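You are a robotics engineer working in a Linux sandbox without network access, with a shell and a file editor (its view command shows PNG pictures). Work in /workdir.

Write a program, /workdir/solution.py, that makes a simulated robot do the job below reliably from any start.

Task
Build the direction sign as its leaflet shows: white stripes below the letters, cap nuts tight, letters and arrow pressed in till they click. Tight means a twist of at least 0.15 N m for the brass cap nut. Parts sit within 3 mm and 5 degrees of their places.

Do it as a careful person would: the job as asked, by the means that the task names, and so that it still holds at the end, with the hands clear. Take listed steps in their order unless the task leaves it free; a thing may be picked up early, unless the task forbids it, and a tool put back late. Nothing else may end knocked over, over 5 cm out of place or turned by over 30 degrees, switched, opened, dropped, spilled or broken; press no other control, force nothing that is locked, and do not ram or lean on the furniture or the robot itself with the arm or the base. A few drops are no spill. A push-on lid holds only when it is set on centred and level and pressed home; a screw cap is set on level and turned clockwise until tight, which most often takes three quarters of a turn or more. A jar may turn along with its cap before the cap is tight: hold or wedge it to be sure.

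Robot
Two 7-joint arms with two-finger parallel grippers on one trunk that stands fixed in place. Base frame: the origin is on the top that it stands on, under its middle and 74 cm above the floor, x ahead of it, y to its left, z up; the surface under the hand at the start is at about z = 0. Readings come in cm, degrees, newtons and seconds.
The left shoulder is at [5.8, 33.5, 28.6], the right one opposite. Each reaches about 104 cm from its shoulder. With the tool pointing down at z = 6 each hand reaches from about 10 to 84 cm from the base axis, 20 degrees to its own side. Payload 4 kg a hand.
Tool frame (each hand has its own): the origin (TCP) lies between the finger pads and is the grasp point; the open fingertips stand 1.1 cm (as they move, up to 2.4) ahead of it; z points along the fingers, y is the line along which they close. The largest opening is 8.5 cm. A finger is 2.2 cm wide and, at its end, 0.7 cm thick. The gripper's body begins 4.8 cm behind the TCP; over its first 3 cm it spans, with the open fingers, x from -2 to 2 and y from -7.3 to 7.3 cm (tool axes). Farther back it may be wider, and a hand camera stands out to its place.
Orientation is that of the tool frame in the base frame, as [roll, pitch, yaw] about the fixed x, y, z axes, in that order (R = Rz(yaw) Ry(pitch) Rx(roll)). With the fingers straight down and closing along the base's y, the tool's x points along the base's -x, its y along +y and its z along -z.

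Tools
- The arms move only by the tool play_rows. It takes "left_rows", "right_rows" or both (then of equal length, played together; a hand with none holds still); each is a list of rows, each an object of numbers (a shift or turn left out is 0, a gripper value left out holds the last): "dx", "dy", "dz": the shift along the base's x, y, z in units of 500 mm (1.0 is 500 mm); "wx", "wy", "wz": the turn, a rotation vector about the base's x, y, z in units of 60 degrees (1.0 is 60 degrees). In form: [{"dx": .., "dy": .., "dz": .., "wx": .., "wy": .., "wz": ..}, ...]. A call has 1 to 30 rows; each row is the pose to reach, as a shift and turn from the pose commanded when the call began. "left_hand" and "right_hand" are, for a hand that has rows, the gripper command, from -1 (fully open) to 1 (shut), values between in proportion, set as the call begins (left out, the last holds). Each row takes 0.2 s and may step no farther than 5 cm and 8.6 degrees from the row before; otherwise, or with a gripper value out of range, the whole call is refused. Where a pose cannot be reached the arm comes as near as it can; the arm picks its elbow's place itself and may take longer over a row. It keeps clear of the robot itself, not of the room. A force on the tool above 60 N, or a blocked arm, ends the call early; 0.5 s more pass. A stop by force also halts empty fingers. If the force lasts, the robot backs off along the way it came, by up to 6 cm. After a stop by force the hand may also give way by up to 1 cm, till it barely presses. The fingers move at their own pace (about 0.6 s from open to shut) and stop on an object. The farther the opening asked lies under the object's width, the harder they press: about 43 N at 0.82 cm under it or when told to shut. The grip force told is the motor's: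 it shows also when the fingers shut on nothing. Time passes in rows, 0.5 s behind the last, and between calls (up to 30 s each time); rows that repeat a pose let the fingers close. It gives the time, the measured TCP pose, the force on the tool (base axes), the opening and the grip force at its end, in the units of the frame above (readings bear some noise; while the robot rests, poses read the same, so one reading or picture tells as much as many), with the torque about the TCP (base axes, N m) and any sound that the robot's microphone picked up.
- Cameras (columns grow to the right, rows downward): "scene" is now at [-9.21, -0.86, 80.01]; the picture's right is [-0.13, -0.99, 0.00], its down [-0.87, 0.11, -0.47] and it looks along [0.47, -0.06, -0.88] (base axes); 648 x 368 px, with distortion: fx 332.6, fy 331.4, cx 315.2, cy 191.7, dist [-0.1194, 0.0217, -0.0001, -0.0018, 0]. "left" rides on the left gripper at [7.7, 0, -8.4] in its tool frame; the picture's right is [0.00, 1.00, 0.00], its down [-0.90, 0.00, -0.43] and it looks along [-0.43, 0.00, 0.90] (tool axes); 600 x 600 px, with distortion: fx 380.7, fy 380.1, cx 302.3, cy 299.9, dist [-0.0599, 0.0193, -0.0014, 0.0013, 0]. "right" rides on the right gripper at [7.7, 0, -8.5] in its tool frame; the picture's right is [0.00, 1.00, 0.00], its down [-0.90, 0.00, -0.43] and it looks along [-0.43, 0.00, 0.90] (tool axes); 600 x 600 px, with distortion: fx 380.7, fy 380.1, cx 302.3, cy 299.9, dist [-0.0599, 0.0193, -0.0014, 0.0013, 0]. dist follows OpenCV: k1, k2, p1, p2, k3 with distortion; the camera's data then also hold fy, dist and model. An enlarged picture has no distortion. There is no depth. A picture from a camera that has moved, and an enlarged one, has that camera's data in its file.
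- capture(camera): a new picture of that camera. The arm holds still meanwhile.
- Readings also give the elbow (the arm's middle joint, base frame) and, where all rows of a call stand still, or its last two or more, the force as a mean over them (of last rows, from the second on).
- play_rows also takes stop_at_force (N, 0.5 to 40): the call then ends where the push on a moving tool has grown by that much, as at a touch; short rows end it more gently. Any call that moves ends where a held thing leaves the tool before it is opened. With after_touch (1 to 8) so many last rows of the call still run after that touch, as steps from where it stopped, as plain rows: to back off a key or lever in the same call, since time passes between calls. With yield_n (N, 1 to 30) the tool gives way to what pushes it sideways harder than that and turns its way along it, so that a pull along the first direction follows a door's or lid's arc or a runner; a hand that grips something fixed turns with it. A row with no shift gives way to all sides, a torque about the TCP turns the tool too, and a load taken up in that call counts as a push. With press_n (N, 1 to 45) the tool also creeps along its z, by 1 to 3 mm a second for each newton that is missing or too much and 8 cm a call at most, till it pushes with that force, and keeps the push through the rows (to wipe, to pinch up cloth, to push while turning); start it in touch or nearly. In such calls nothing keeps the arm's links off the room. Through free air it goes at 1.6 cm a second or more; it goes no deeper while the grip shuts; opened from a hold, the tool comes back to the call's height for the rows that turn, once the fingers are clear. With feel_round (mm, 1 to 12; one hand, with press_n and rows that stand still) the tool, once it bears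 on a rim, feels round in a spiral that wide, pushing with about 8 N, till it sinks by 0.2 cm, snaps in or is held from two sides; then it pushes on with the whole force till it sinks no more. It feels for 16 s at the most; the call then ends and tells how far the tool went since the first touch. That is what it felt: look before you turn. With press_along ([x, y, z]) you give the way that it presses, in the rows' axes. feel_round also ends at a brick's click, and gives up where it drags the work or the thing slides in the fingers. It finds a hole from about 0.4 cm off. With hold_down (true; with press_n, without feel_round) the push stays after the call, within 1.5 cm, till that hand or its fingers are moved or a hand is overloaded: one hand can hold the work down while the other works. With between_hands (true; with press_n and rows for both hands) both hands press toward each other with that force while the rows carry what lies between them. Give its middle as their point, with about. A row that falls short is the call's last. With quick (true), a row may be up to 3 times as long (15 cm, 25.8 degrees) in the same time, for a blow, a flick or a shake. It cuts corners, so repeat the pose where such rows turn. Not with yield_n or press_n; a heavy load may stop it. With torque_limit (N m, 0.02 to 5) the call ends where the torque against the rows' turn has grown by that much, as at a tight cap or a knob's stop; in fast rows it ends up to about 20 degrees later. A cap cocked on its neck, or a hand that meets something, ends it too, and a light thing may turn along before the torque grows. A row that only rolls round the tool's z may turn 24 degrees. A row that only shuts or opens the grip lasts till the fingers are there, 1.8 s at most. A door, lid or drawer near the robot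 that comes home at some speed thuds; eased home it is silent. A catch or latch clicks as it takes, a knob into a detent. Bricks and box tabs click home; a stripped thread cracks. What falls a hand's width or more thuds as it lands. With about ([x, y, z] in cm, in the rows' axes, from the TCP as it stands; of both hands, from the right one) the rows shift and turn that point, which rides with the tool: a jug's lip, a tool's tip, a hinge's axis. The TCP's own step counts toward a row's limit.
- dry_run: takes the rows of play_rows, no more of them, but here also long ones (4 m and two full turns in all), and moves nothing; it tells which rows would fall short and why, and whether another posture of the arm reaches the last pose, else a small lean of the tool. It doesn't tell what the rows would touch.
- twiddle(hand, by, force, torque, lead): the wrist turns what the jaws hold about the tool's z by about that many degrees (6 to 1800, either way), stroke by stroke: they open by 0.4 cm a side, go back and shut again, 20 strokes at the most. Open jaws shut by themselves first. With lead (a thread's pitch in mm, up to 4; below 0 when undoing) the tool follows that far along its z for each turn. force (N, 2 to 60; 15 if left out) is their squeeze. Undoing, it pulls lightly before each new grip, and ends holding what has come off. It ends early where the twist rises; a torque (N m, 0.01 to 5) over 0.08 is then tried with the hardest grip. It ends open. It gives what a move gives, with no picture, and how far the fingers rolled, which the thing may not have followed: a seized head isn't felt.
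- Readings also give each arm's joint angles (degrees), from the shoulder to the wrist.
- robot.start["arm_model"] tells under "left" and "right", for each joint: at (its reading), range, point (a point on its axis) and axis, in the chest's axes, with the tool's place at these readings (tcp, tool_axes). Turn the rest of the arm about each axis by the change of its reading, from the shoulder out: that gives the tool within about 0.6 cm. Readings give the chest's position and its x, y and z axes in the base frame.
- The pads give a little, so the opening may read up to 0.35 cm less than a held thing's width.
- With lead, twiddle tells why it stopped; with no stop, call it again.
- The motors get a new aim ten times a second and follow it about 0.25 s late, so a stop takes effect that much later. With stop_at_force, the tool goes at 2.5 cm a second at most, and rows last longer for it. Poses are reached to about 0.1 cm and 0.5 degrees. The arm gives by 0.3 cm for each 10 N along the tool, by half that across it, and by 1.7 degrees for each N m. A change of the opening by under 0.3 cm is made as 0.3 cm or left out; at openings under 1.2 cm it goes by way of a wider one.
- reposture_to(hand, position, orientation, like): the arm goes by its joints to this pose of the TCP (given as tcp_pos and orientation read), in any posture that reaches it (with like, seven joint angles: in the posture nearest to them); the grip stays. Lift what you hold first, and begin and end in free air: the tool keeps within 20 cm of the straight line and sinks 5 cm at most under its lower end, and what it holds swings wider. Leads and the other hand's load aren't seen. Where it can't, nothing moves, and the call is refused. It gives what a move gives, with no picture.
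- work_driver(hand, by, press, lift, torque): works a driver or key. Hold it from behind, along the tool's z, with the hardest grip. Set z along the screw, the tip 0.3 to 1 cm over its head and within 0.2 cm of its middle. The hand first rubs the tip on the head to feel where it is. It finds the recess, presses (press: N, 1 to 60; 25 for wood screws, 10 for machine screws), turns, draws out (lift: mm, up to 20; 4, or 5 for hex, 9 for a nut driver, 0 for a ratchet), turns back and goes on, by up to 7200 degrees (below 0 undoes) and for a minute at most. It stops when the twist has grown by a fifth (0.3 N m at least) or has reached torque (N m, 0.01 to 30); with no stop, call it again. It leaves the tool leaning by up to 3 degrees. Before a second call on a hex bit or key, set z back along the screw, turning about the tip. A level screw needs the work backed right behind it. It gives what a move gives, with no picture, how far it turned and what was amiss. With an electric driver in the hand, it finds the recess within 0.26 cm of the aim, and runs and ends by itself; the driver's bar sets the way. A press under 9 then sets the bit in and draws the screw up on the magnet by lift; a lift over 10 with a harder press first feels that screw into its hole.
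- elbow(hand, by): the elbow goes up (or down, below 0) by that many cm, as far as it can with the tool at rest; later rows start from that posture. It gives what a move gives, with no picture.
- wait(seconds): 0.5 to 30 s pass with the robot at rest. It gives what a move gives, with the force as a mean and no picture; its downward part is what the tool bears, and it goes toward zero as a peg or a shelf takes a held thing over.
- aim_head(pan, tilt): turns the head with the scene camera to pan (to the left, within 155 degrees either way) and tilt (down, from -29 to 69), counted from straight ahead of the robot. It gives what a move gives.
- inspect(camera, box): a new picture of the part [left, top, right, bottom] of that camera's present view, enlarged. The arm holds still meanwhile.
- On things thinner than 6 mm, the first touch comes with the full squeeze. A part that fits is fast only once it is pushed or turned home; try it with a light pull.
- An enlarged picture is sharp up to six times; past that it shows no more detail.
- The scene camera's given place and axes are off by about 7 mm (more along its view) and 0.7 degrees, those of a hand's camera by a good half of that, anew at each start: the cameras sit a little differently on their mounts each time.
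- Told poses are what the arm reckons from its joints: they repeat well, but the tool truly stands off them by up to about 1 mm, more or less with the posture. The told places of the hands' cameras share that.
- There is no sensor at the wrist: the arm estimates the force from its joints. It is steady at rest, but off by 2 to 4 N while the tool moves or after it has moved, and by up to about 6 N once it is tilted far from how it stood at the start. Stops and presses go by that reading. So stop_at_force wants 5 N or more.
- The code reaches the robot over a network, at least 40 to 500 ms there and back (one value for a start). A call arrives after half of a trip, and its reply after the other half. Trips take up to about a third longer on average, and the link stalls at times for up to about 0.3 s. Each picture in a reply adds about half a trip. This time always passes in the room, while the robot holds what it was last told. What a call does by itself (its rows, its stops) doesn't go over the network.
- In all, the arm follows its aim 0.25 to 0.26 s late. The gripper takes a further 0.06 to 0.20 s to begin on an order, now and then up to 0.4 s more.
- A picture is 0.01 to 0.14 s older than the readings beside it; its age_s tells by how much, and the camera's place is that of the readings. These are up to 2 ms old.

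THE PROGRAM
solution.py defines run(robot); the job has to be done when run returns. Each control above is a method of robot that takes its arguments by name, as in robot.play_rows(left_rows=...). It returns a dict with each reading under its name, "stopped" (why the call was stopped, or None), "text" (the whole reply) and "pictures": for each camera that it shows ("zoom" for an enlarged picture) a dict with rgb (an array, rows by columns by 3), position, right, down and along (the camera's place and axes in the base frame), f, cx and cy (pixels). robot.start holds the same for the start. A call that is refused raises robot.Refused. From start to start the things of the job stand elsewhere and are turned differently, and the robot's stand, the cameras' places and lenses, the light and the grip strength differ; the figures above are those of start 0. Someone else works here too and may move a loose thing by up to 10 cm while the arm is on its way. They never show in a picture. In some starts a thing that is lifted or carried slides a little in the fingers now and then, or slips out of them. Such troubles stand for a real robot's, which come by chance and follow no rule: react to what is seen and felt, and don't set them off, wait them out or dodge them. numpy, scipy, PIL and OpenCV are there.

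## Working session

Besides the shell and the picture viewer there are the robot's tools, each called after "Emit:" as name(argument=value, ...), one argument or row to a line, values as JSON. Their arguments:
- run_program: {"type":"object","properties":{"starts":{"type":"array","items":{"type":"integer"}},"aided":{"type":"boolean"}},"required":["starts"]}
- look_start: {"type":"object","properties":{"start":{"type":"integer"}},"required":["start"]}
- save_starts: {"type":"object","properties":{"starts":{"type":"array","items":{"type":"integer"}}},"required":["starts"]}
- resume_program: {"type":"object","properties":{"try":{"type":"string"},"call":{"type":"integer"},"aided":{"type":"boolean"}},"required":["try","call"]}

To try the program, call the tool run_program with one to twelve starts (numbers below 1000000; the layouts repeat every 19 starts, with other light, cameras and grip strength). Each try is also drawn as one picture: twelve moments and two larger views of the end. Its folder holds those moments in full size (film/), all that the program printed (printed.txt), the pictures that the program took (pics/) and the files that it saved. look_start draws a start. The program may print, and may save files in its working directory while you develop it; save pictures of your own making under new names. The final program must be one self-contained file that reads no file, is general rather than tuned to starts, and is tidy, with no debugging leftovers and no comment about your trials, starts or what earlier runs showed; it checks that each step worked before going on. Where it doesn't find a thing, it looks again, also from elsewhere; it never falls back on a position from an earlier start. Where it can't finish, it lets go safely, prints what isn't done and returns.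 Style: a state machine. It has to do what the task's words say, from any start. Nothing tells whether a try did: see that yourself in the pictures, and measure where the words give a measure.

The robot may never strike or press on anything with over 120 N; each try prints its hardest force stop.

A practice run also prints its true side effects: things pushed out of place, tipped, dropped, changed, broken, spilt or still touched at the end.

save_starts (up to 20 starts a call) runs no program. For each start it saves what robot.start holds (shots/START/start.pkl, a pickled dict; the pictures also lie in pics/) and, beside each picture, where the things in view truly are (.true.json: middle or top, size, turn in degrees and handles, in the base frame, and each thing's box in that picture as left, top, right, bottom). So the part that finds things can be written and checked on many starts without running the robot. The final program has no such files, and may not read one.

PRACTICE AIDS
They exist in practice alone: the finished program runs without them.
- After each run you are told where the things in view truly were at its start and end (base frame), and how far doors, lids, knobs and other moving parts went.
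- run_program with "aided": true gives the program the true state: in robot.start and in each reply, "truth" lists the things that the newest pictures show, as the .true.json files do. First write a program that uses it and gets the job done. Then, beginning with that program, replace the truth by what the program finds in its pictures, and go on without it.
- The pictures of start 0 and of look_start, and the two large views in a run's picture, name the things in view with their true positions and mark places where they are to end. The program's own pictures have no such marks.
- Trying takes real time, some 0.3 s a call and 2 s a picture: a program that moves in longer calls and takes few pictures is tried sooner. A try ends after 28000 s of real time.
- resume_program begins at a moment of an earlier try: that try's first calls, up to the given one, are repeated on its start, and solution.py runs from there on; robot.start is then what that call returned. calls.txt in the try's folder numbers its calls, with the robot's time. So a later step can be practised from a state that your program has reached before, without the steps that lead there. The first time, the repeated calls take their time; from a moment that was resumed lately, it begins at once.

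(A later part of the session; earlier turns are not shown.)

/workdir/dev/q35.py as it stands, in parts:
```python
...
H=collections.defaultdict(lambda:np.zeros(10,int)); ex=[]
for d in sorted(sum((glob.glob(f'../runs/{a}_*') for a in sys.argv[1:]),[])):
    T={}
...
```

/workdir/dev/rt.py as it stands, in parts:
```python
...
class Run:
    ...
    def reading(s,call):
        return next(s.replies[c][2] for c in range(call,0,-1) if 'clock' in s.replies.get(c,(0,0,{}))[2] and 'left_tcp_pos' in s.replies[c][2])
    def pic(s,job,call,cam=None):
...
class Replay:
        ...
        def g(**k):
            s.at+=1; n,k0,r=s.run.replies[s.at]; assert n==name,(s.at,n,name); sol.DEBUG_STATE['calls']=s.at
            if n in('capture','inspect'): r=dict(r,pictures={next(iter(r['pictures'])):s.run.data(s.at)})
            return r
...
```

Emit:
run_program(
  starts=[19,20,26,27,31,32,34,35,24,28],
  aided=true,
)

```text
start 19: the program ran to its end; ended at 3233 s after 1334 calls; force stops 0; side effects: none; picture: runs/024_start19/film.png
truly, at the start (base frame, cm): dark sign backplate middle [33.3, -9.1, 2.2], turned -91.0 degrees; green sign slat middle [37.2, -38.0, 1.9], turned 0.0 degrees; blue sign slat middle [37.2, -47.0, 1.9], turned 0.0 degrees; standoff barrel middle [21.5, -16.5, 0.9], turned -173.0 degrees; standoff barrel middle [13.1, 1.3, 0.9], turned -54.0 degrees; standoff barrel middle [47.4, -1.1, 0.9], turned 20.0 degrees; standoff barrel middle [47.1, -7.0, 0.9], turned 109.0 degrees; brass cap nut middle [48.1, -14.1, 0.7], turned -158.0 degrees; brass cap nut middle [40.3, -32.3, 0.7], turned 98.0 degrees; brass cap nut middle [30.2, -57.0, 0.7], turned -40.0 degrees; brass cap nut middle [20.5, -27.5, 0.7], turned -156.0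 degrees; white letter e middle [61.9, 26.9, 1.0], turned -113.0 degrees; white letter x middle [34.1, 41.6, 1.0], turned -93.0 degrees; white letter i middle [48.7, 37.0, 0.6], turned 139.0 degrees; white letter t middle [47.3, 7.8, 0.8], turned 86.0 degrees; white letter w middle [27.6, 11.8, 0.9], turned -150.0 degrees
truly, at the end (base frame, cm): dark sign backplate middle [33.3, -9.3, 2.2], turned -90.0 degrees; green sign slat middle [37.9, -9.4, 3.3], turned -90.0 degrees; blue sign slat middle [28.8, -9.3, 3.3], turned -91.0 degrees; brass cap nut middle [37.7, -21.5, 4.3], turned -174.0 degrees; brass cap nut middle [37.9, 2.9, 4.3], turned 81.0 degrees; brass cap nut middle [28.9, 2.9, 4.3], turned -50.0 degrees; brass cap nut middle [28.7, -21.5, 4.3], turned -171.0 degrees; white letter e middle [37.9, -3.8, 3.8], turned -90.0 degrees; white letter x middle [37.9, -8.1, 3.8], turned -90.0 degrees; white letter i middle [37.9, -11.5, 3.8], turned 89.0 degrees; white letter t middle [37.8, -14.8, 3.8], turned -90.0 degrees; white letter w middle [32.2, -3.2, 3.2], turned -91.0 degrees; white letter c middle [28.8, -9.4, 3.8], turned -91.0 degrees; white pinned arrow middle [28.8, -15.1, 3.8], turned -90.0 degrees
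Not done: 1 W not built in. The last trouble: no W was found.
troubles 5
end at call 1334 clock 3233.1 cpu 401 MB 407

start 20: the program ran to its end; ended at 1819 s after 889 calls; force stops 0; side effects: none; picture: runs/024_start20/film.png
truly, at the start (base frame, cm): dark sign backplate middle [29.8, -27.8, 2.2], turned -17.0 degrees; green sign slat middle [37.2, -53.0, 1.9], turned 0.0 degrees; blue sign slat middle [37.2, -62.0, 1.9], turned 0.0 degrees; standoff barrel middle [38.3, -8.3, 0.9], turned 6.0 degrees; standoff barrel middle [44.2, -7.9, 0.9], turned 16.0 degrees; standoff barrel middle [50.5, 20.6, 0.9], turned 153.0 degrees; standoff barrel middle [40.3, -12.2, 0.9], turned -9.0 degrees; brass cap nut middle [36.7, -45.6, 0.7], turned -33.0 degrees; brass cap nut middle [26.9, -74.3, 0.7], turned 83.0 degrees; brass cap nut middle [38.2, -69.2, 0.7], turned -158.0 degrees; white letter e middle [9.6, -7.3, 1.0], turned 0.0 degrees; white letter x middle [12.0, 17.7, 1.0], turned -84.0 degrees; white letter i middle [15.8, 1.6, 0.6], turned 35.0 degrees; white letter t middle [27.5, 20.8, 0.8], turned 39.0 degrees; white letter w middle [38.5, 24.7, 0.9], turned 91.0 degrees; white letter c middle [26.5, -6.9, 0.9], turned -132.0 degrees
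truly, at the end (base frame, cm): dark sign backplate middle [34.1, -27.5, 2.2], turned -18.0 degrees; green sign slat middle [35.5, -23.2, 3.3], turned -17.0 degrees; blue sign slat middle [32.8, -31.8, 3.3], turned -18.0 degrees; brass cap nut middle [44.4, -35.4, 4.3], turned -9.0 degrees; brass cap nut middle [21.1, -28.1, 4.3], turned 152.0 degrees; brass cap nut middle [23.8, -19.5, 4.8], turned 94.0 degrees; brass cap nut middle [47.1, -26.9, 4.3], turned -79.0 degrees; white letter e middle [30.2, -21.5, 3.8], turned -17.0 degrees; white letter x middle [34.3, -22.8, 3.8], turned 162.0 degrees; white letter i middle [37.5, -23.8, 3.8], turned 163.0 degrees; white letter t middle [40.7, -24.8, 3.8], turned -18.0 degrees; white letter w middle [27.9, -30.2, 3.8], turned -18.0 degrees; white letter c middle [32.9, -31.8, 3.8], turned -17.0 degrees; white pinned arrow middle [38.4, -33.5, 3.8], turned -17.0 degrees
Not done: the nut is in place but not fast. The last trouble: there is no room to turn the nut.
troubles 4
end at call 889 clock 1819.0 cpu 143 MB 354

start 26: the program ran to its end; ended at 1449 s after 801 calls; force stops 0; side effects: none; picture: runs/024_start26/film.png
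truly, at the start (base frame, cm): dark sign backplate middle [33.2, -12.5, 2.2], turned -90.0 degrees; green sign slat middle [37.2, -43.0, 1.9], turned 0.0 degrees; blue sign slat middle [37.2, -52.0, 1.9], turned 0.0 degrees; standoff barrel middle [49.3, -9.3, 0.9], turned 56.0 degrees; standoff barrel middle [47.2, -5.4, 0.9], turned 82.0 degrees; standoff barrel middle [20.2, -9.8, 0.9], turned -58.0 degrees; standoff barrel middle [14.0, 22.5, 0.9], turned 155.0 degrees; brass cap nut middle [29.0, -31.7, 0.7], turned -155.0 degrees; brass cap nut middle [38.5, -65.1, 0.7], turned 166.0 degrees; brass cap nut middle [46.7, -15.4, 0.7], turned 51.0 degrees; brass cap nut middle [35.9, -35.0, 0.7], turned -156.0 degrees; white letter e middle [57.8, 12.9, 1.0], turned -145.0 degrees; white letter x middle [38.6, 32.1, 1.0], turned -125.0 degrees; white letter i middle [48.8, 6.7, 0.6], turned -173.0 degrees; white letter t middle [12.8, -10.0, 0.8], turned -14.0 degrees; white letter w middle [15.1, 14.6, 0.9], turned -11.0 degrees
truly, at the end (base frame, cm): dark sign backplate middle [33.3, -12.5, 2.2], turned -90.0 degrees; green sign slat middle [37.8, -12.6, 3.3], turned -90.0 degrees; blue sign slat middle [28.8, -12.5, 3.3], turned -90.0 degrees; brass cap nut middle [28.8, -24.7, 4.3], turned -170.0 degrees; brass cap nut middle [28.7, -0.3, 4.3], turned -147.0 degrees; brass cap nut middle [37.8, -24.7, 4.3], turned 37.0 degrees; brass cap nut middle [37.7, -0.3, 4.3], turned -172.0 degrees; white letter e middle [37.7, -7.0, 3.8], turned -90.0 degrees; white letter x middle [37.8, -11.3, 3.8], turned -90.0 degrees; white letter i middle [37.8, -14.7, 3.8], turned -91.0 degrees; white letter t middle [37.8, -18.0, 3.8], turned -90.0 degrees; white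 letter w middle [28.8, -7.3, 3.8], turned -90.0 degrees; white letter c middle [28.8, -12.6, 3.8], turned -89.0 degrees; white pinned arrow middle [28.8, -18.3, 3.8], turned -90.0 degrees
The sign is built.
troubles 0
end at call 801 clock 1449.1 cpu 147 MB 349

start 27: the program ran to its end; ended at 1723 s after 798 calls; force stops 0; side effects: none; picture: runs/024_start27/film.png
truly, at the start (base frame, cm): dark sign backplate middle [32.9, -13.5, 2.2], turned -92.0 degrees; green sign slat middle [37.2, -43.0, 1.9], turned 0.0 degrees; blue sign slat middle [37.2, -52.0, 1.9], turned 0.0 degrees; standoff barrel middle [19.1, 18.2, 0.9], turned 171.0 degrees; standoff barrel middle [50.2, -6.1, 0.9], turned 2.0 degrees; standoff barrel middle [48.3, 33.1, 0.9], turned 80.0 degrees; standoff barrel middle [31.6, 34.5, 0.9], turned 157.0 degrees; brass cap nut middle [22.3, -33.1, 0.7], turned -52.0 degrees; brass cap nut middle [46.3, -10.1, 0.7], turned -127.0 degrees; brass cap nut middle [36.8, -37.8, 0.7], turned 45.0 degrees; brass cap nut middle [16.4, -22.2, 0.7], turned 2.0 degrees; white letter e middle [22.0, 35.3, 1.0], turned -147.0 degrees; white letter x middle [47.7, -0.1, 1.0], turned 5.0 degrees; white letter i middle [42.4, 6.6, 0.6], turned -147.0 degrees; white letter t middle [18.7, 3.4, 0.8], turned -54.0 degrees; white letter w middle [39.7, 29.2, 1.3], turned 167.0 degrees
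truly, at the end (base frame, cm): dark sign backplate middle [32.8, -13.7, 2.2], turned -92.0 degrees; green sign slat middle [37.3, -13.9, 3.3], turned -92.0 degrees; blue sign slat middle [28.3, -13.5, 3.3], turned -92.0 degrees; brass cap nut middle [36.9, -26.0, 4.3], turned -67.0 degrees; brass cap nut middle [27.9, -25.7, 4.3], turned -171.0 degrees; brass cap nut middle [37.8, -1.6, 4.3], turned 33.0 degrees; brass cap nut middle [28.8, -1.3, 4.3], turned -25.0 degrees; white letter e middle [37.5, -8.3, 3.8], turned -92.0 degrees; white letter x middle [37.3, -12.6, 3.8], turned -92.0 degrees; white letter i middle [37.2, -16.0, 3.8], turned 88.0 degrees; white letter t middle [37.1, -19.3, 3.8], turned -92.0 degrees; white letter w middle [28.5, -8.3, 3.8], turned -92.0 degrees; white letter c middle [28.3, -13.6, 3.8], turned -92.0 degrees; white pinned arrow middle [28.1, -19.3, 3.8], turned -92.0 degrees
The sign is built.
troubles 1
end at call 798 clock 1722.8 cpu 128 MB 358

start 31: the program ran to its end; ended at 1661 s after 887 calls; force stops 0; side effects: none; picture: runs/024_start31/film.png
truly, at the start (base frame, cm): dark sign backplate middle [22.4, -0.3, 2.2], turned -3.0 degrees; green sign slat middle [32.2, -33.0, 1.9], turned 0.0 degrees; blue sign slat middle [32.2, -42.0, 1.9], turned 0.0 degrees; standoff barrel middle [56.7, 20.9, 0.9], turned 137.0 degrees; standoff barrel middle [21.1, 42.7, 0.9], turned -38.0 degrees; standoff barrel middle [32.6, -15.4, 0.9], turned 81.0 degrees; standoff barrel middle [49.0, 23.4, 0.9], turned 63.0 degrees; brass cap nut middle [27.5, -25.5, 0.7], turned 28.0 degrees; brass cap nut middle [36.5, -26.3, 0.7], turned -102.0 degrees; brass cap nut middle [37.2, -15.3, 0.7], turned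 153.0 degrees; brass cap nut middle [22.9, -19.8, 0.7], turned 164.0 degrees; white letter e middle [34.1, 46.1, 1.0], turned 16.0 degrees; white letter x middle [35.8, 38.8, 1.0], turned 96.0 degrees; white letter i middle [50.8, 29.7, 0.6], turned 38.0 degrees; white letter t middle [17.1, 35.8, 0.8], turned 12.0 degrees; white letter w middle [45.3, 40.0, 0.9], turned -159.0 degrees
truly, at the end (base frame, cm): dark sign backplate middle [26.2, 1.3, 2.2], turned -3.0 degrees; green sign slat middle [26.5, 5.9, 3.3], turned -3.0 degrees; blue sign slat middle [25.9, -3.1, 3.3], turned -3.0 degrees; brass cap nut middle [14.3, 6.5, 4.3], turned -49.0 degrees; brass cap nut middle [13.8, -2.5, 4.3], turned -87.0 degrees; brass cap nut middle [38.2, -3.8, 4.3], turned 138.0 degrees; brass cap nut middle [38.7, 5.2, 4.3], turned -145.0 degrees; white letter e middle [20.9, 6.2, 3.8], turned -3.0 degrees; white letter x middle [25.2, 6.0, 3.8], turned 177.0 degrees; white letter i middle [28.6, 5.8, 3.8], turned -3.0 degrees; white letter t middle [31.9, 5.6, 3.8], turned -3.0 degrees; white letter w middle [20.8, -2.8, 3.8], turned -3.0 degrees; white letter c middle [26.0, -3.1, 3.8], turned -3.0 degrees; white pinned arrow middle [31.7, -3.4, 3.8], turned -3.0 degrees
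The sign is built.
troubles 2
end at call 887 clock 1661.3 cpu 197 MB 354

start 32: the program ran to its end; ended at 1820 s after 830 calls; force stops 0; side effects: none; picture: runs/024_start32/film.png
truly, at the start (base frame, cm): dark sign backplate middle [31.2, -2.2, 2.2], turned -84.0 degrees; green sign slat middle [37.2, -33.0, 1.9], turned 0.0 degrees; blue sign slat middle [37.2, -42.0, 1.9], turned 0.0 degrees; standoff barrel middle [44.6, 14.6, 0.9], turned 1.0 degrees; standoff barrel middle [46.8, 10.5, 0.9], turned -135.0 degrees; standoff barrel middle [53.3, 42.0, 0.9], turned 150.0 degrees; standoff barrel middle [5.9, 20.5, 0.9], turned 11.0 degrees; brass cap nut middle [9.6, -22.5, 0.7], turned 140.0 degrees; brass cap nut middle [46.3, -4.5, 0.7], turned 42.0 degrees; brass cap nut middle [11.7, -13.4, 0.7], turned 25.0 degrees; brass cap nut middle [38.0, -24.2, 0.7], turned -98.0 degrees; white letter e middle [41.7, 19.1, 1.0], turned 98.0 degrees; white letter x middle [21.1, 37.2, 1.0], turned 130.0 degrees; white letter i middle [40.1, 43.6, 0.6], turned -170.0 degrees; white letter t middle [16.7, 23.4, 0.8], turned 84.0 degrees; white letter w middle [24.1, 45.0, 0.9], turned 133.0 degrees
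truly, at the end (base frame, cm): dark sign backplate middle [31.0, -2.2, 2.2], turned -83.0 degrees; green sign slat middle [35.4, -1.5, 3.3], turned -83.0 degrees; blue sign slat middle [26.6, -2.6, 3.3], turned -83.0 degrees; brass cap nut middle [25.0, 9.4, 4.3], turned -173.0 degrees; brass cap nut middle [34.0, 10.5, 4.3], turned 30.0 degrees; brass cap nut middle [28.0, -14.8, 4.3], turned 40.0 degrees; brass cap nut middle [36.9, -13.7, 4.3], turned -110.0 degrees; white letter e middle [34.8, 4.0, 3.8], turned -83.0 degrees; white letter x middle [35.3, -0.3, 3.8], turned -83.0 degrees; white letter i middle [35.7, -3.6, 3.8], turned 97.0 degrees; white letter t middle [36.1, -6.9, 3.8], turned -83.0 degrees; white letter w middle [25.9, 2.5, 3.8], turned -83.0 degrees; white letter c middle [26.6, -2.7, 3.8], turned -83.0 degrees; white pinned arrow middle [27.3, -8.4, 3.8], turned -83.0 degrees
The sign is built.
troubles 0
end at call 830 clock 1820.2 cpu 165 MB 354

start 34: the program ran to its end; ended at 1424 s after 735 calls; force stops 0; side effects: none; picture: runs/024_start34/film.png
truly, at the start (base frame, cm): dark sign backplate middle [34.9, -26.5, 2.2], turned -98.0 degrees; green sign slat middle [37.2, -53.0, 1.9], turned 0.0 degrees; blue sign slat middle [37.2, -62.0, 1.9], turned 0.0 degrees; standoff barrel middle [20.5, -32.4, 0.9], turned -112.0 degrees; standoff barrel middle [16.0, -29.9, 0.9], turned 59.0 degrees; standoff barrel middle [33.1, 22.0, 0.9], turned 15.0 degrees; standoff barrel middle [15.1, -24.7, 0.9], turned 89.0 degrees; brass cap nut middle [45.9, -71.2, 0.7], turned -121.0 degrees; brass cap nut middle [19.7, -15.6, 0.7], turned -154.0 degrees; white letter e middle [26.3, 25.3, 1.0], turned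 -83.0 degrees; white letter x middle [52.0, 16.5, 1.1], turned 173.0 degrees; white letter i middle [20.2, 9.4, 0.6], turned -47.0 degrees; white letter t middle [50.4, 4.0, 1.6], turned 151.0 degrees; white letter w middle [10.9, -2.5, 0.9], turned 67.0 degrees; white letter c middle [46.2, 23.7, 0.9], turned 118.0 degrees; white pinned arrow middle [19.2, -8.9, 1.0], turned 67.0 degrees
truly, at the end (base frame, cm): dark sign backplate middle [35.0, -26.4, 2.2], turned -98.0 degrees; green sign slat middle [39.4, -27.0, 3.3], turned -98.0 degrees; blue sign slat middle [30.6, -25.8, 3.3], turned -98.0 degrees; brass cap nut middle [37.7, -39.2, 4.3], turned -138.0 degrees; brass cap nut middle [36.0, -3.9, 0.7], turned 138.0 degrees; brass cap nut middle [32.2, -13.7, 4.3], turned 179.0 degrees; brass cap nut middle [41.1, -15.0, 4.3], turned 21.0 degrees; white letter e middle [26.3, 25.3, 1.0], turned -83.0 degrees; white letter x middle [52.0, 16.5, 1.1], turned 173.0 degrees; white letter i middle [20.2, 9.4, 0.6], turned -47.0 degrees; white letter t middle [50.4, 4.0, 1.6], turned 151.0 degrees; white letter w middle [10.9, -2.5, 0.9], turned 67.0 degrees; white letter c middle [46.2, 23.7, 0.9], turned 118.0 degrees; white pinned arrow middle [19.2, -8.9, 1.0], turned 67.0 degrees
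Not done: 1 nut not built in; 1 I not built in; 1 E not built in; 1 X not built in; 1 T not built in; 1 W not built in; 1 C not built in; 1 arrow not built in. The last trouble: the nut is not where it was.
troubles 3
end at call 735 clock 1423.9 cpu 283 MB 354

start 35: the program ran to its end; ended at 1521 s after 813 calls; force stops 0; side effects: none; picture: runs/024_start35/film.png
truly, at the start (base frame, cm): dark sign backplate middle [34.0, -10.3, 2.2], turned -92.0 degrees; green sign slat middle [37.2, -43.0, 1.9], turned 0.0 degrees; blue sign slat middle [37.2, -52.0, 1.9], turned 0.0 degrees; standoff barrel middle [21.3, -17.6, 0.9], turned 38.0 degrees; standoff barrel middle [17.5, 3.5, 0.9], turned -119.0 degrees; standoff barrel middle [49.9, 1.6, 0.9], turned -149.0 degrees; standoff barrel middle [17.9, -11.3, 0.9], turned 72.0 degrees; brass cap nut middle [38.9, -31.5, 0.7], turned -16.0 degrees; brass cap nut middle [43.0, -38.2, 0.7], turned -22.0 degrees; brass cap nut middle [8.0, -25.4, 0.7], turned -52.0 degrees; brass cap nut middle [48.2, -22.2, 0.7], turned -119.0 degrees; white letter e middle [18.0, 10.5, 1.0], turned -108.0 degrees; white letter x middle [35.8, 29.1, 1.1], turned -108.0 degrees; white letter i middle [62.2, 16.0, 0.6], turned -173.0 degrees; white letter t middle [18.2, -5.5, 0.8], turned -161.0 degrees; white letter w middle [46.9, 30.2, 0.9], turned 146.0 degrees
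truly, at the end (base frame, cm): dark sign backplate middle [34.0, -10.2, 2.2], turned -92.0 degrees; green sign slat middle [38.5, -10.4, 3.3], turned -92.0 degrees; blue sign slat middle [29.5, -10.1, 3.3], turned -92.0 degrees; brass cap nut middle [39.0, 1.8, 4.3], turned -33.0 degrees; brass cap nut middle [30.0, 2.1, 4.3], turned 81.0 degrees; brass cap nut middle [29.0, -22.3, 4.3], turned -68.0 degrees; brass cap nut middle [38.0, -22.6, 4.3], turned 90.0 degrees; white letter e middle [38.8, -4.8, 3.8], turned -92.0 degrees; white letter x middle [38.6, -9.1, 3.8], turned 88.0 degrees; white letter i middle [38.5, -12.5, 3.8], turned 88.0 degrees; white letter t middle [38.3, -15.8, 3.8], turned -92.0 degrees; white letter w middle [29.7, -4.9, 3.8], turned -92.0 degrees; white letter c middle [29.5, -10.2, 3.8], turned -92.0 degrees; white pinned arrow middle [29.3, -15.9, 3.8], turned -92.0 degrees
The sign is built.
troubles 0
end at call 813 clock 1520.9 cpu 136 MB 357

start 24: the program ran to its end; ended at 1420 s after 786 calls; force stops 0; side effects: none; picture: runs/024_start24/film.png
truly, at the start (base frame, cm): dark sign backplate middle [34.9, -18.4, 2.2], turned 93.0 degrees; green sign slat middle [37.2, -43.0, 1.9], turned 0.0 degrees; blue sign slat middle [37.2, -52.0, 1.9], turned 0.0 degrees; standoff barrel middle [19.2, -17.1, 0.9], turned -96.0 degrees; standoff barrel middle [17.0, 4.4, 0.9], turned 144.0 degrees; standoff barrel middle [61.2, 20.1, 0.9], turned -177.0 degrees; standoff barrel middle [48.8, -11.3, 0.9], turned 179.0 degrees; brass cap nut middle [19.6, -27.9, 0.7], turned 96.0 degrees; brass cap nut middle [48.8, 0.6, 0.7], turned -136.0 degrees; brass cap nut middle [14.0, -12.7, 0.7], turned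 -163.0 degrees; brass cap nut middle [30.4, -59.6, 0.7], turned -107.0 degrees; white letter e middle [15.9, 11.6, 1.0], turned 4.0 degrees; white letter x middle [9.4, 15.4, 1.0], turned 110.0 degrees; white letter i middle [7.9, 9.2, 0.6], turned 15.0 degrees; white letter t middle [39.6, 2.7, 0.8], turned -81.0 degrees; white letter w middle [53.9, 26.2, 0.9], turned -51.0 degrees
truly, at the end (base frame, cm): dark sign backplate middle [34.8, -18.5, 2.2], turned 93.0 degrees; green sign slat middle [39.3, -18.4, 3.3], turned -87.0 degrees; blue sign slat middle [30.3, -18.7, 3.3], turned -88.0 degrees; brass cap nut middle [30.9, -30.9, 4.3], turned 75.0 degrees; brass cap nut middle [38.8, -6.1, 4.3], turned -150.0 degrees; brass cap nut middle [29.8, -6.5, 4.3], turned -173.0 degrees; brass cap nut middle [39.8, -30.5, 4.3], turned -33.0 degrees; white letter e middle [39.0, -12.8, 3.8], turned -87.0 degrees; white letter x middle [39.2, -17.1, 3.8], turned 93.0 degrees; white letter i middle [39.4, -20.5, 3.8], turned -87.0 degrees; white letter t middle [39.5, -23.8, 3.8], turned -87.0 degrees; white letter w middle [30.1, -13.5, 3.8], turned -88.0 degrees; white letter c middle [30.3, -18.8, 3.8], turned -88.0 degrees; white pinned arrow middle [30.5, -24.5, 3.8], turned -87.0 degrees
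The sign is built.
troubles 0
end at call 786 clock 1419.9 cpu 125 MB 359

start 28: the program ran to its end; ended at 1741 s after 803 calls; force stops 0; side effects: none; picture: runs/024_start28/film.png
truly, at the start (base frame, cm): dark sign backplate middle [34.2, -13.6, 2.2], turned -92.0 degrees; green sign slat middle [37.2, -43.0, 1.9], turned 0.0 degrees; blue sign slat middle [37.2, -52.0, 1.9], turned 0.0 degrees; standoff barrel middle [47.9, -9.1, 0.9], turned -25.0 degrees; standoff barrel middle [6.0, 14.5, 0.9], turned -158.0 degrees; standoff barrel middle [36.5, 32.1, 0.9], turned 18.0 degrees; standoff barrel middle [20.2, 18.9, 0.9], turned 29.0 degrees; brass cap nut middle [25.3, -32.2, 0.7], turned 14.0 degrees; brass cap nut middle [12.0, -20.8, 0.7], turned 144.0 degrees; brass cap nut middle [43.4, -57.1, 0.7], turned 176.0 degrees; brass cap nut middle [12.9, -9.2, 0.7], turned 135.0 degrees; white letter e middle [24.7, 29.8, 0.9], turned 65.0 degrees; white letter x middle [20.6, 7.7, 1.0], turned -64.0 degrees; white letter i middle [56.1, 30.1, 0.6], turned 82.0 degrees; white letter t middle [19.9, -3.7, 0.8], turned 140.0 degrees; white letter w middle [13.0, 3.6, 0.9], turned 83.0 degrees
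truly, at the end (base frame, cm): dark sign backplate middle [34.2, -13.6, 2.2], turned -92.0 degrees; green sign slat middle [38.7, -13.7, 3.3], turned -92.0 degrees; blue sign slat middle [29.8, -13.4, 3.3], turned -92.0 degrees; brass cap nut middle [38.4, -25.9, 4.3], turned 0.0 degrees; brass cap nut middle [29.4, -25.7, 4.3], turned 160.0 degrees; brass cap nut middle [39.1, -1.5, 4.3], turned -49.0 degrees; brass cap nut middle [30.1, -1.3, 4.3], turned 145.0 degrees; white letter e middle [38.9, -8.1, 3.8], turned -92.0 degrees; white letter x middle [38.7, -12.4, 3.8], turned -92.0 degrees; white letter i middle [38.6, -15.8, 3.8], turned -92.0 degrees; white letter t middle [38.5, -19.1, 3.8], turned -92.0 degrees; white letter w middle [29.9, -8.2, 3.8], turned -92.0 degrees; white letter c middle [29.8, -13.5, 3.8], turned -92.0 degrees; white pinned arrow middle [29.6, -19.2, 3.8], turned -92.0 degrees
The sign is built.
troubles 2
end at call 803 clock 1741.1 cpu 119 MB 351
```

```bash
cd /workdir; cd dev; for s in 19 20 27 28 31 34; do echo == $s; grep -E "TROUBLE|CRASH" ../runs/024_start$s/log.txt | cut -c1-150; done
```

```text
== 19
[100 231s] TROUBLE the right hand fell short of its pose: stopped in row 3 (right hand): the held thing left the tool; the commanded pose is now the m
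[686 1450s] TROUBLE the left arm was stopped: stopped in row 8 (left hand): the held thing left the tool; the commanded pose is now the measured one [
[698 1496s] TROUBLE the W is not in its seat [25.   2.4 28.6] 0.0
[987 2307s] TROUBLE no W was found [23.9 32.9 58.2] 0.0
[1267 3112s] TROUBLE no W was found [23.9 32.9 58.3] 0.0
== 20
[468 978s] TROUBLE there is no room to turn the nut [ 23.8 -19.5   6.3] 2.16
[480 1001s] TROUBLE there is no room to turn the nut [ 23.8 -19.5   6.3] 2.16
[492 1025s] TROUBLE there is no room to turn the nut [ 23.9 -19.5   6.3] 2.16
[504 1048s] TROUBLE there is no room to turn the nut [ 23.8 -19.5   6.4] 2.16
== 27
[268 570s] TROUBLE the nut is not where it was [ 16.3 -22.2   6.5] 3.0
== 28
[210 428s] TROUBLE the right hand fell short of its pose: stopped in row 3 (right hand): the held thing left the tool; the commanded pose is now the m
[223 449s] TROUBLE the right hand fell short of its pose: stopped in row 3 (right hand): the held thing left the tool; the commanded pose is now the m
== 31
[178 367s] TROUBLE the left hand fell short of its pose: stopped in row 3 (left hand): the held thing left the tool; the commanded pose is now the mea
[704 1362s] TROUBLE the left arm was stopped: stopped (left hand): the held thing left the tool; the commanded pose is now the measured one [35.4 21.1
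== 34
[270 449s] TROUBLE the left hand fell short of its pose: stopped in row 5 (left hand): the held thing left the tool; the commanded pose is now the mea
[280 458s] TROUBLE the nut is not in its seat [ 26.7 -17.2  18.2] 0.0
[364 646s] TROUBLE the nut is not where it was [ 23.8 -14.9   8.8] 3.0
```

```bash
cd /workdir/dev; cat > q44.py <<'E'
from rt import *
import sys,re
# real slip-outs: the calls from the grip to the loss
for d in sorted(sum((glob.glob(f'../runs/{a}_*') for a in sys.argv[1:]),[])):
    if not os.path.exists(d+'/log.txt'): continue
    L=open(d+'/log.txt').read().split('\n'); r=None
    for i,l in enumerate(L):
        if 'TROUBLE' in l and 'left the tool' in l:
            r=r or Run(d[8:]); c=int(l[1:].split()[0]); g=next(x for x in L[i::-1] if 'gripped' in x); c0=int(g[1:].split()[0])
            p=next(x for x in L[i::-1] if '] plan' in x); hand='left' if ' left ' in p else 'right'
            print(d[8:],p.split()[3],p[p.index('grasp'):],'force',g.split()[4])
            t0=r.replies[c0][2]['clock']
            print('    ',*[f"{n[:4]}{len(k.get(hand+'_rows',[])) or ''}@{rep['clock']-t0:.1f}s{np.round(rep[hand+'_tcp_pos']).astype(int).tolist()}" for n,k,rep in (r.replies[x] for x in range(c0,c+1)) if hand+'_tcp_pos' in rep])
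E
python3 q44.py 019 020 021 022 024
```

```text
021_start14 green grasp 5.8 0 0 0.9 1.0 force 42.4
     play1@0.0s[37, -33, 3] play3@1.4s[37, -33, 8]
021_start14 green grasp 5.8 0 0 0.9 1.0 force 42.7
     play1@0.0s[37, -33, 3] play3@1.3s[37, -33, 9] play12@2.1s[37, -33, 9]
021_start15 barrel grasp 1.88 15 0.55 0.65 0.88 force 45.9
     play1@0.0s[15, -25, 3] play3@1.2s[15, -25, 9] play5@3.0s[29, -38, 15]
021_start16 nut grasp 2.19 0 0.0 0.45 0.83 force 43.9
     play1@0.0s[48, 0, 3] play3@1.2s[48, 0, 9] play7@2.6s[39, -13, 12]
022_start8 barrel grasp 1.88 0 0.0 0.75 0.89 force 42.9
     play1@0.0s[50, -6, 3] play3@1.4s[50, -6, 9]
022_start8 barrel grasp 1.88 15 0.55 0.65 0.88 force 42.5
     play1@0.0s[25, 30, 3] play3@1.5s[25, 30, 9]
024_start19 barrel grasp 1.88 0 0.0 0.75 0.89 force 50.7
     play1@0.0s[13, 1, 2] play3@1.4s[13, 1, 9]
024_start19 W grasp 4.2 0 0.0 0.45 0.83 force 50.4
     play1@0.0s[27, 11, 3] play3@1.4s[27, 11, 9] play8@3.9s[29, -4, 15] play2@5.1s[29, -1, 13]
024_start28 green grasp 5.8 0 0 0.9 1.0 force 45.5
     play1@0.0s[37, -43, 3] play3@1.9s[37, -43, 9]
024_start28 green grasp 5.8 0 0 0.9 1.0 force 45.6
     play1@0.0s[37, -43, 3] play3@2.0s[37, -43, 9]
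024_start31 barrel grasp 1.88 0 0.0 0.75 0.89 force 41.3
     play1@0.0s[49, 23, 3] play3@1.6s[49, 23, 9]
024_start31 X grasp 4.2 0 0.0 0.45 0.76 force 40.9
     play1@0.0s[36, 39, 3] play3@1.3s[36, 39, 9] repo@4.6s[35, 21, 11]
024_start34 nut grasp 2.19 0 0.0 0.45 0.83 force 39.4
     play1@0.0s[20, -16, 3] play3@1.3s[20, -16, 9] play5@2.8s[32, -14, 15]
```

```bash
cd /workdir/dev; W=190 ./L 024_start34 262 400 | grep -vE "==|reposture|large|seen scene$|leaflet|seen (left|right)$" | head -50; W=190 ./L 024_start20 1 470 | grep -E "room|plan nut|TROUBLE"
```

```text
[263 437s] seen left ('nut', [19.7, -15.7, 0.6], 0.95)
[263 437s] plan nut [ 19.7 -15.7 0.6] left final [ 32.2 -13.7 3.5] 0 cost 0.2 grasp 2.19 0 0.0 0.45 0.83
[265 440s] refined nut [ 19.728 -15.679 0.556] [ 0.01 -0.02 -0.03 -0.41 -0.19 -0. ] [1. 0.93] [ 53. -72. -53. -63. -69. -55. -71. -58. -64. -48. -51. -56. -72. 27. 63.] 0 14 tilt 0
[268 446s] gripped 2.16 39.4 [0.2 0.6 0.9] [-0.014 0.028 0.017 0.053 0.26 -0.042]
[270 449s] > play_rows ['stopped in row 5 (left hand): the held thing left the tool; the commanded pose is now the measured one']
[270 449s] TROUBLE the left hand fell short of its pose: stopped in row 5 (left hand): the held thing left the tool; the commanded pose is now the measured one [ 32.2 -13.7 14.8] 0.0
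[272 450s] seated nut [-0.001 -0.008 1.213 0.025 -0. -0. ] 0.14 [ 34.985 -26.543 -0.066] -97.92
[275 453s] plate [ 34.948 -26.519 0.044] -97.93 [-0.019 -0.04 0.109 0.271 -0.025 -0.018] 0.63 0.62
[278 456s] seated nut [ 0.002 -0.004 -0.106 0.008 0.004 0. ] 0.09 [ 34.981 -26.517 0.044] -98.0
[280 458s] seen left ('I', [30.0, -13.5, 5.6], 0.26) ('nut', [28.5, -15.4, 4.6], 0.37)
[280 458s] TROUBLE the nut is not in its seat [ 26.7 -17.2 18.2] 0.0
[280 458s] plan nut [ 46.1 -71.4 0.6] right final [ 37.7 -39.2 3.7] 0 cost 0.3 grasp 2.19 0 0.0 0.45 0.83
[284 473s] seen right ('nut', [46.0, -71.2, 0.6], 0.94)
[284 473s] plan nut [ 46. -71.2 0.6] right final [ 37.7 -39.2 3.7] 0 cost 0.3 grasp 2.19 0 0.0 0.45 0.83
[287 477s] refined nut [ 46.034 -71.193 0.562] [ 0.01 -0. -0.02 -0.03 -0.36 0. ] [1. 0.98] [ 70. -29. -36. -12. -2. 1. -16. -25. -34. -46. -18. -9. -33. 64. 81.] 0 14 tilt 0
[290 483s] gripped 2.16 40.4 [0. 0.1 0.9] [ 0.06 0.039 -0.026 0.146 -0.042 0.204]
[294 488s] in hand nut [-0.076 -0.039 0.019 -0.125 -0.337 -0.001] 0.97 opening 2.16
[295 488s] plate [ 35.006 -26.343 -0.065] -97.79 [-0.177 0.001 -0.109 -0.398 0.328 0.215] 0.66 0.55
[298 491s] in hand nut [ 0.003 -0.007 0.006 -0.117 -0.131 -0.002] 0.95 opening 2.16
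[299 491s] plate [ 34.995 -26.373 -0.052] -97.77 [ 0.031 -0.007 0.013 -0.07 -0.033 0.021] 0.65 0.59
[299 491s] seat stud [ 0.059 -0.076 0. 0.001 0. 0.002] 0.79
[304 497s] over the seat [ 0.052 0.008 0.008 0.206 -0.103 -0.295] [-0.8 -0.6 0.2]
[305 498s] > play_rows ['stopped in row 4 (right hand): touch']
[305 498s] inserted nut height 0.732 [-0.9 0. 0.1] [ 0.012 -0.003 -0. 0.206 -0.003 -0.295]
[345 596s] seated nut [ 0.015 -0.01 0.044 0.081 0.047 -0.002] 0.93 [ 34.958 -26.413 -0.051] -97.76
[354 615s] seated nut [ 0.022 -0.022 0.056 0.089 0.017 0.008] 0.94 [ 34.939 -26.406 -0.05 ] -97.77
[356 616s] seated nut [ 0.018 -0.025 0.071 0.121 0.013 0.003] 0.91 [ 34.951 -26.42 -0.049] -97.78
[356 616s] plan nut [ 28.5 -15.4 4.6] left by way of [36. -4. 0.] 0 cost 4.6 grasp 2.19 -45 -0.55 -0.0 0.54
[361 631s] seen left ('nut', [28.6, -15.6, 4.7], 0.35)
[361 631s] plan nut [ 28.6 -15.6 4.7] left by way of [36. -4. 0.] 0 cost 4.2 grasp 2.19 45 0.55 0.1 0.61
[364 646s] refined nut [ 28.533 -15.618 4.644] [-0.1 0. 0.02 -0.08 1.93 -0. ] [0.91 0.32] [ -92. -84. -111. -122. -67. -85. -63. -61. -91. -98. -54. -108. -85. -105. -28.] 0 14 tilt 88
[364 646s] TROUBLE the nut is not where it was [ 23.8 -14.9 8.8] 3.0
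[380 654s] seen scene ('C', [46.3, 23.9, 1.3], 0.74) ('X', [52.3, 16.5, 1.5], 0.61) ('T', [50.6, 4.0, 2.0], 0.77)
[380 654s] seen scene ('E', [26.3, 25.3, 1.4], 0.73)
[380 654s] seen scene ('arrow', [19.2, -9.1, 1.4], 0.82) ('I', [19.9, 9.6, 0.6], 0.65)
[380 654s] seen scene ('nut', [28.1, -15.5, 3.0], 0.45)
[380 654s] plan nut [ 28.1 -15.5 3. ] left by way of [36. -4. 0.] 0 cost 0.4 grasp 2.19 0 0.55 0.45 0.83
[383 669s] seen left ('nut', [28.3, -15.5, 2.1], 0.37)
[383 669s] plan nut [ 28.3 -15.5 2.1] left by way of [36. -4. 0.] 0 cost 4.6 grasp 2.19 45 0.55 0.05 0.54
[385 683s] refined nut [ 28.355 -15.476 2.206] [ 0.07 0. -0.04 -0.02 -4.67 -179.94] [0.9 0.86] [-46. -19. -87. -78. -54. -69. -21. -2. -78. -59. -39. -92. -44. -77. -6.] 0 14 tilt 90
[385 683s] plan nut [ 28.4 -15.5 2.2] left by way of [36. -4. 0.] 0 cost 4.3 grasp 2.19 45 0.55 0.1 0.61
[388 688s] refined nut [ 28.35 -15.469 2.223] [-0. 0.01 0.01 -0.04 1.83 0. ] [0.9 0.88] [-44. -42. -62. -76. -46. -67. -25. -18. -73. -59. -41. -59. -18. -52. 13.] 0 14 tilt 88
[391 694s] gripped 2.21 40.0 [-0.7 -1.5 0.9] [-0.037 -0.008 -0.023 -0.125 0.22 -0.049]
[396 701s] in hand nut [-0.037 0.017 -0.639 0.032 -8.034 0.002] 0.92 opening 2.21
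[400 707s] plan nut [36. -4. 0.5] right final [ 32.3 -13.9 3.6] 0 cost 0.2 grasp 2.19 0 0.0 0.4 0.83
[94 213s] == make_room left cpu 12
[94 213s] room 0 -15.0 right [4.691 0.287 0. ]
[280 552s] plan nut [ 36.8 -45.6 0.6] right final [ 44.5 -35.5 3.6] 0 cost 0.3 grasp 2.19 0 0.0 0.45 0.83
[282 558s] plan nut [ 36.8 -45.6 0.6] right final [ 44.5 -35.5 3.6] 0 cost 0.3 grasp 2.19 0 0.0 0.45 0.83
[349 713s] plan nut [ 38.3 -69.2 0.6] right final [ 47.2 -26.9 3.6] 0 cost 0.4 grasp 2.19 0 0.0 0.45 0.83
[352 721s] plan nut [ 38.3 -69.1 0.6] right final [ 47.2 -26.9 3.6] 0 cost 0.4 grasp 2.19 0 0.0 0.45 0.83
[421 880s] plan nut [ 27.1 -74.4 0.6] right by way of [36. -4. 0.] 0 cost 0.8 grasp 2.19 0 0.0 0.45 0.83
[424 889s] plan nut [ 27. -74.3 0.6] right by way of [36. -4. 0.] 0 cost 0.8 grasp 2.19 0 0.0 0.45 0.83
[438 918s] plan nut [36. -4. 0.6] left final [ 24. -19.4 3.6] 0 cost 0.2 grasp 2.19 0 0.0 0.45 0.83
[443 934s] plan nut [36. -4.1 0.6] left final [ 24. -19.4 3.6] 0 cost 0.2 grasp 2.19 0 0.0 0.45 0.83
[468 978s] TROUBLE there is no room to turn the nut [ 23.8 -19.5 6.3] 2.16
```

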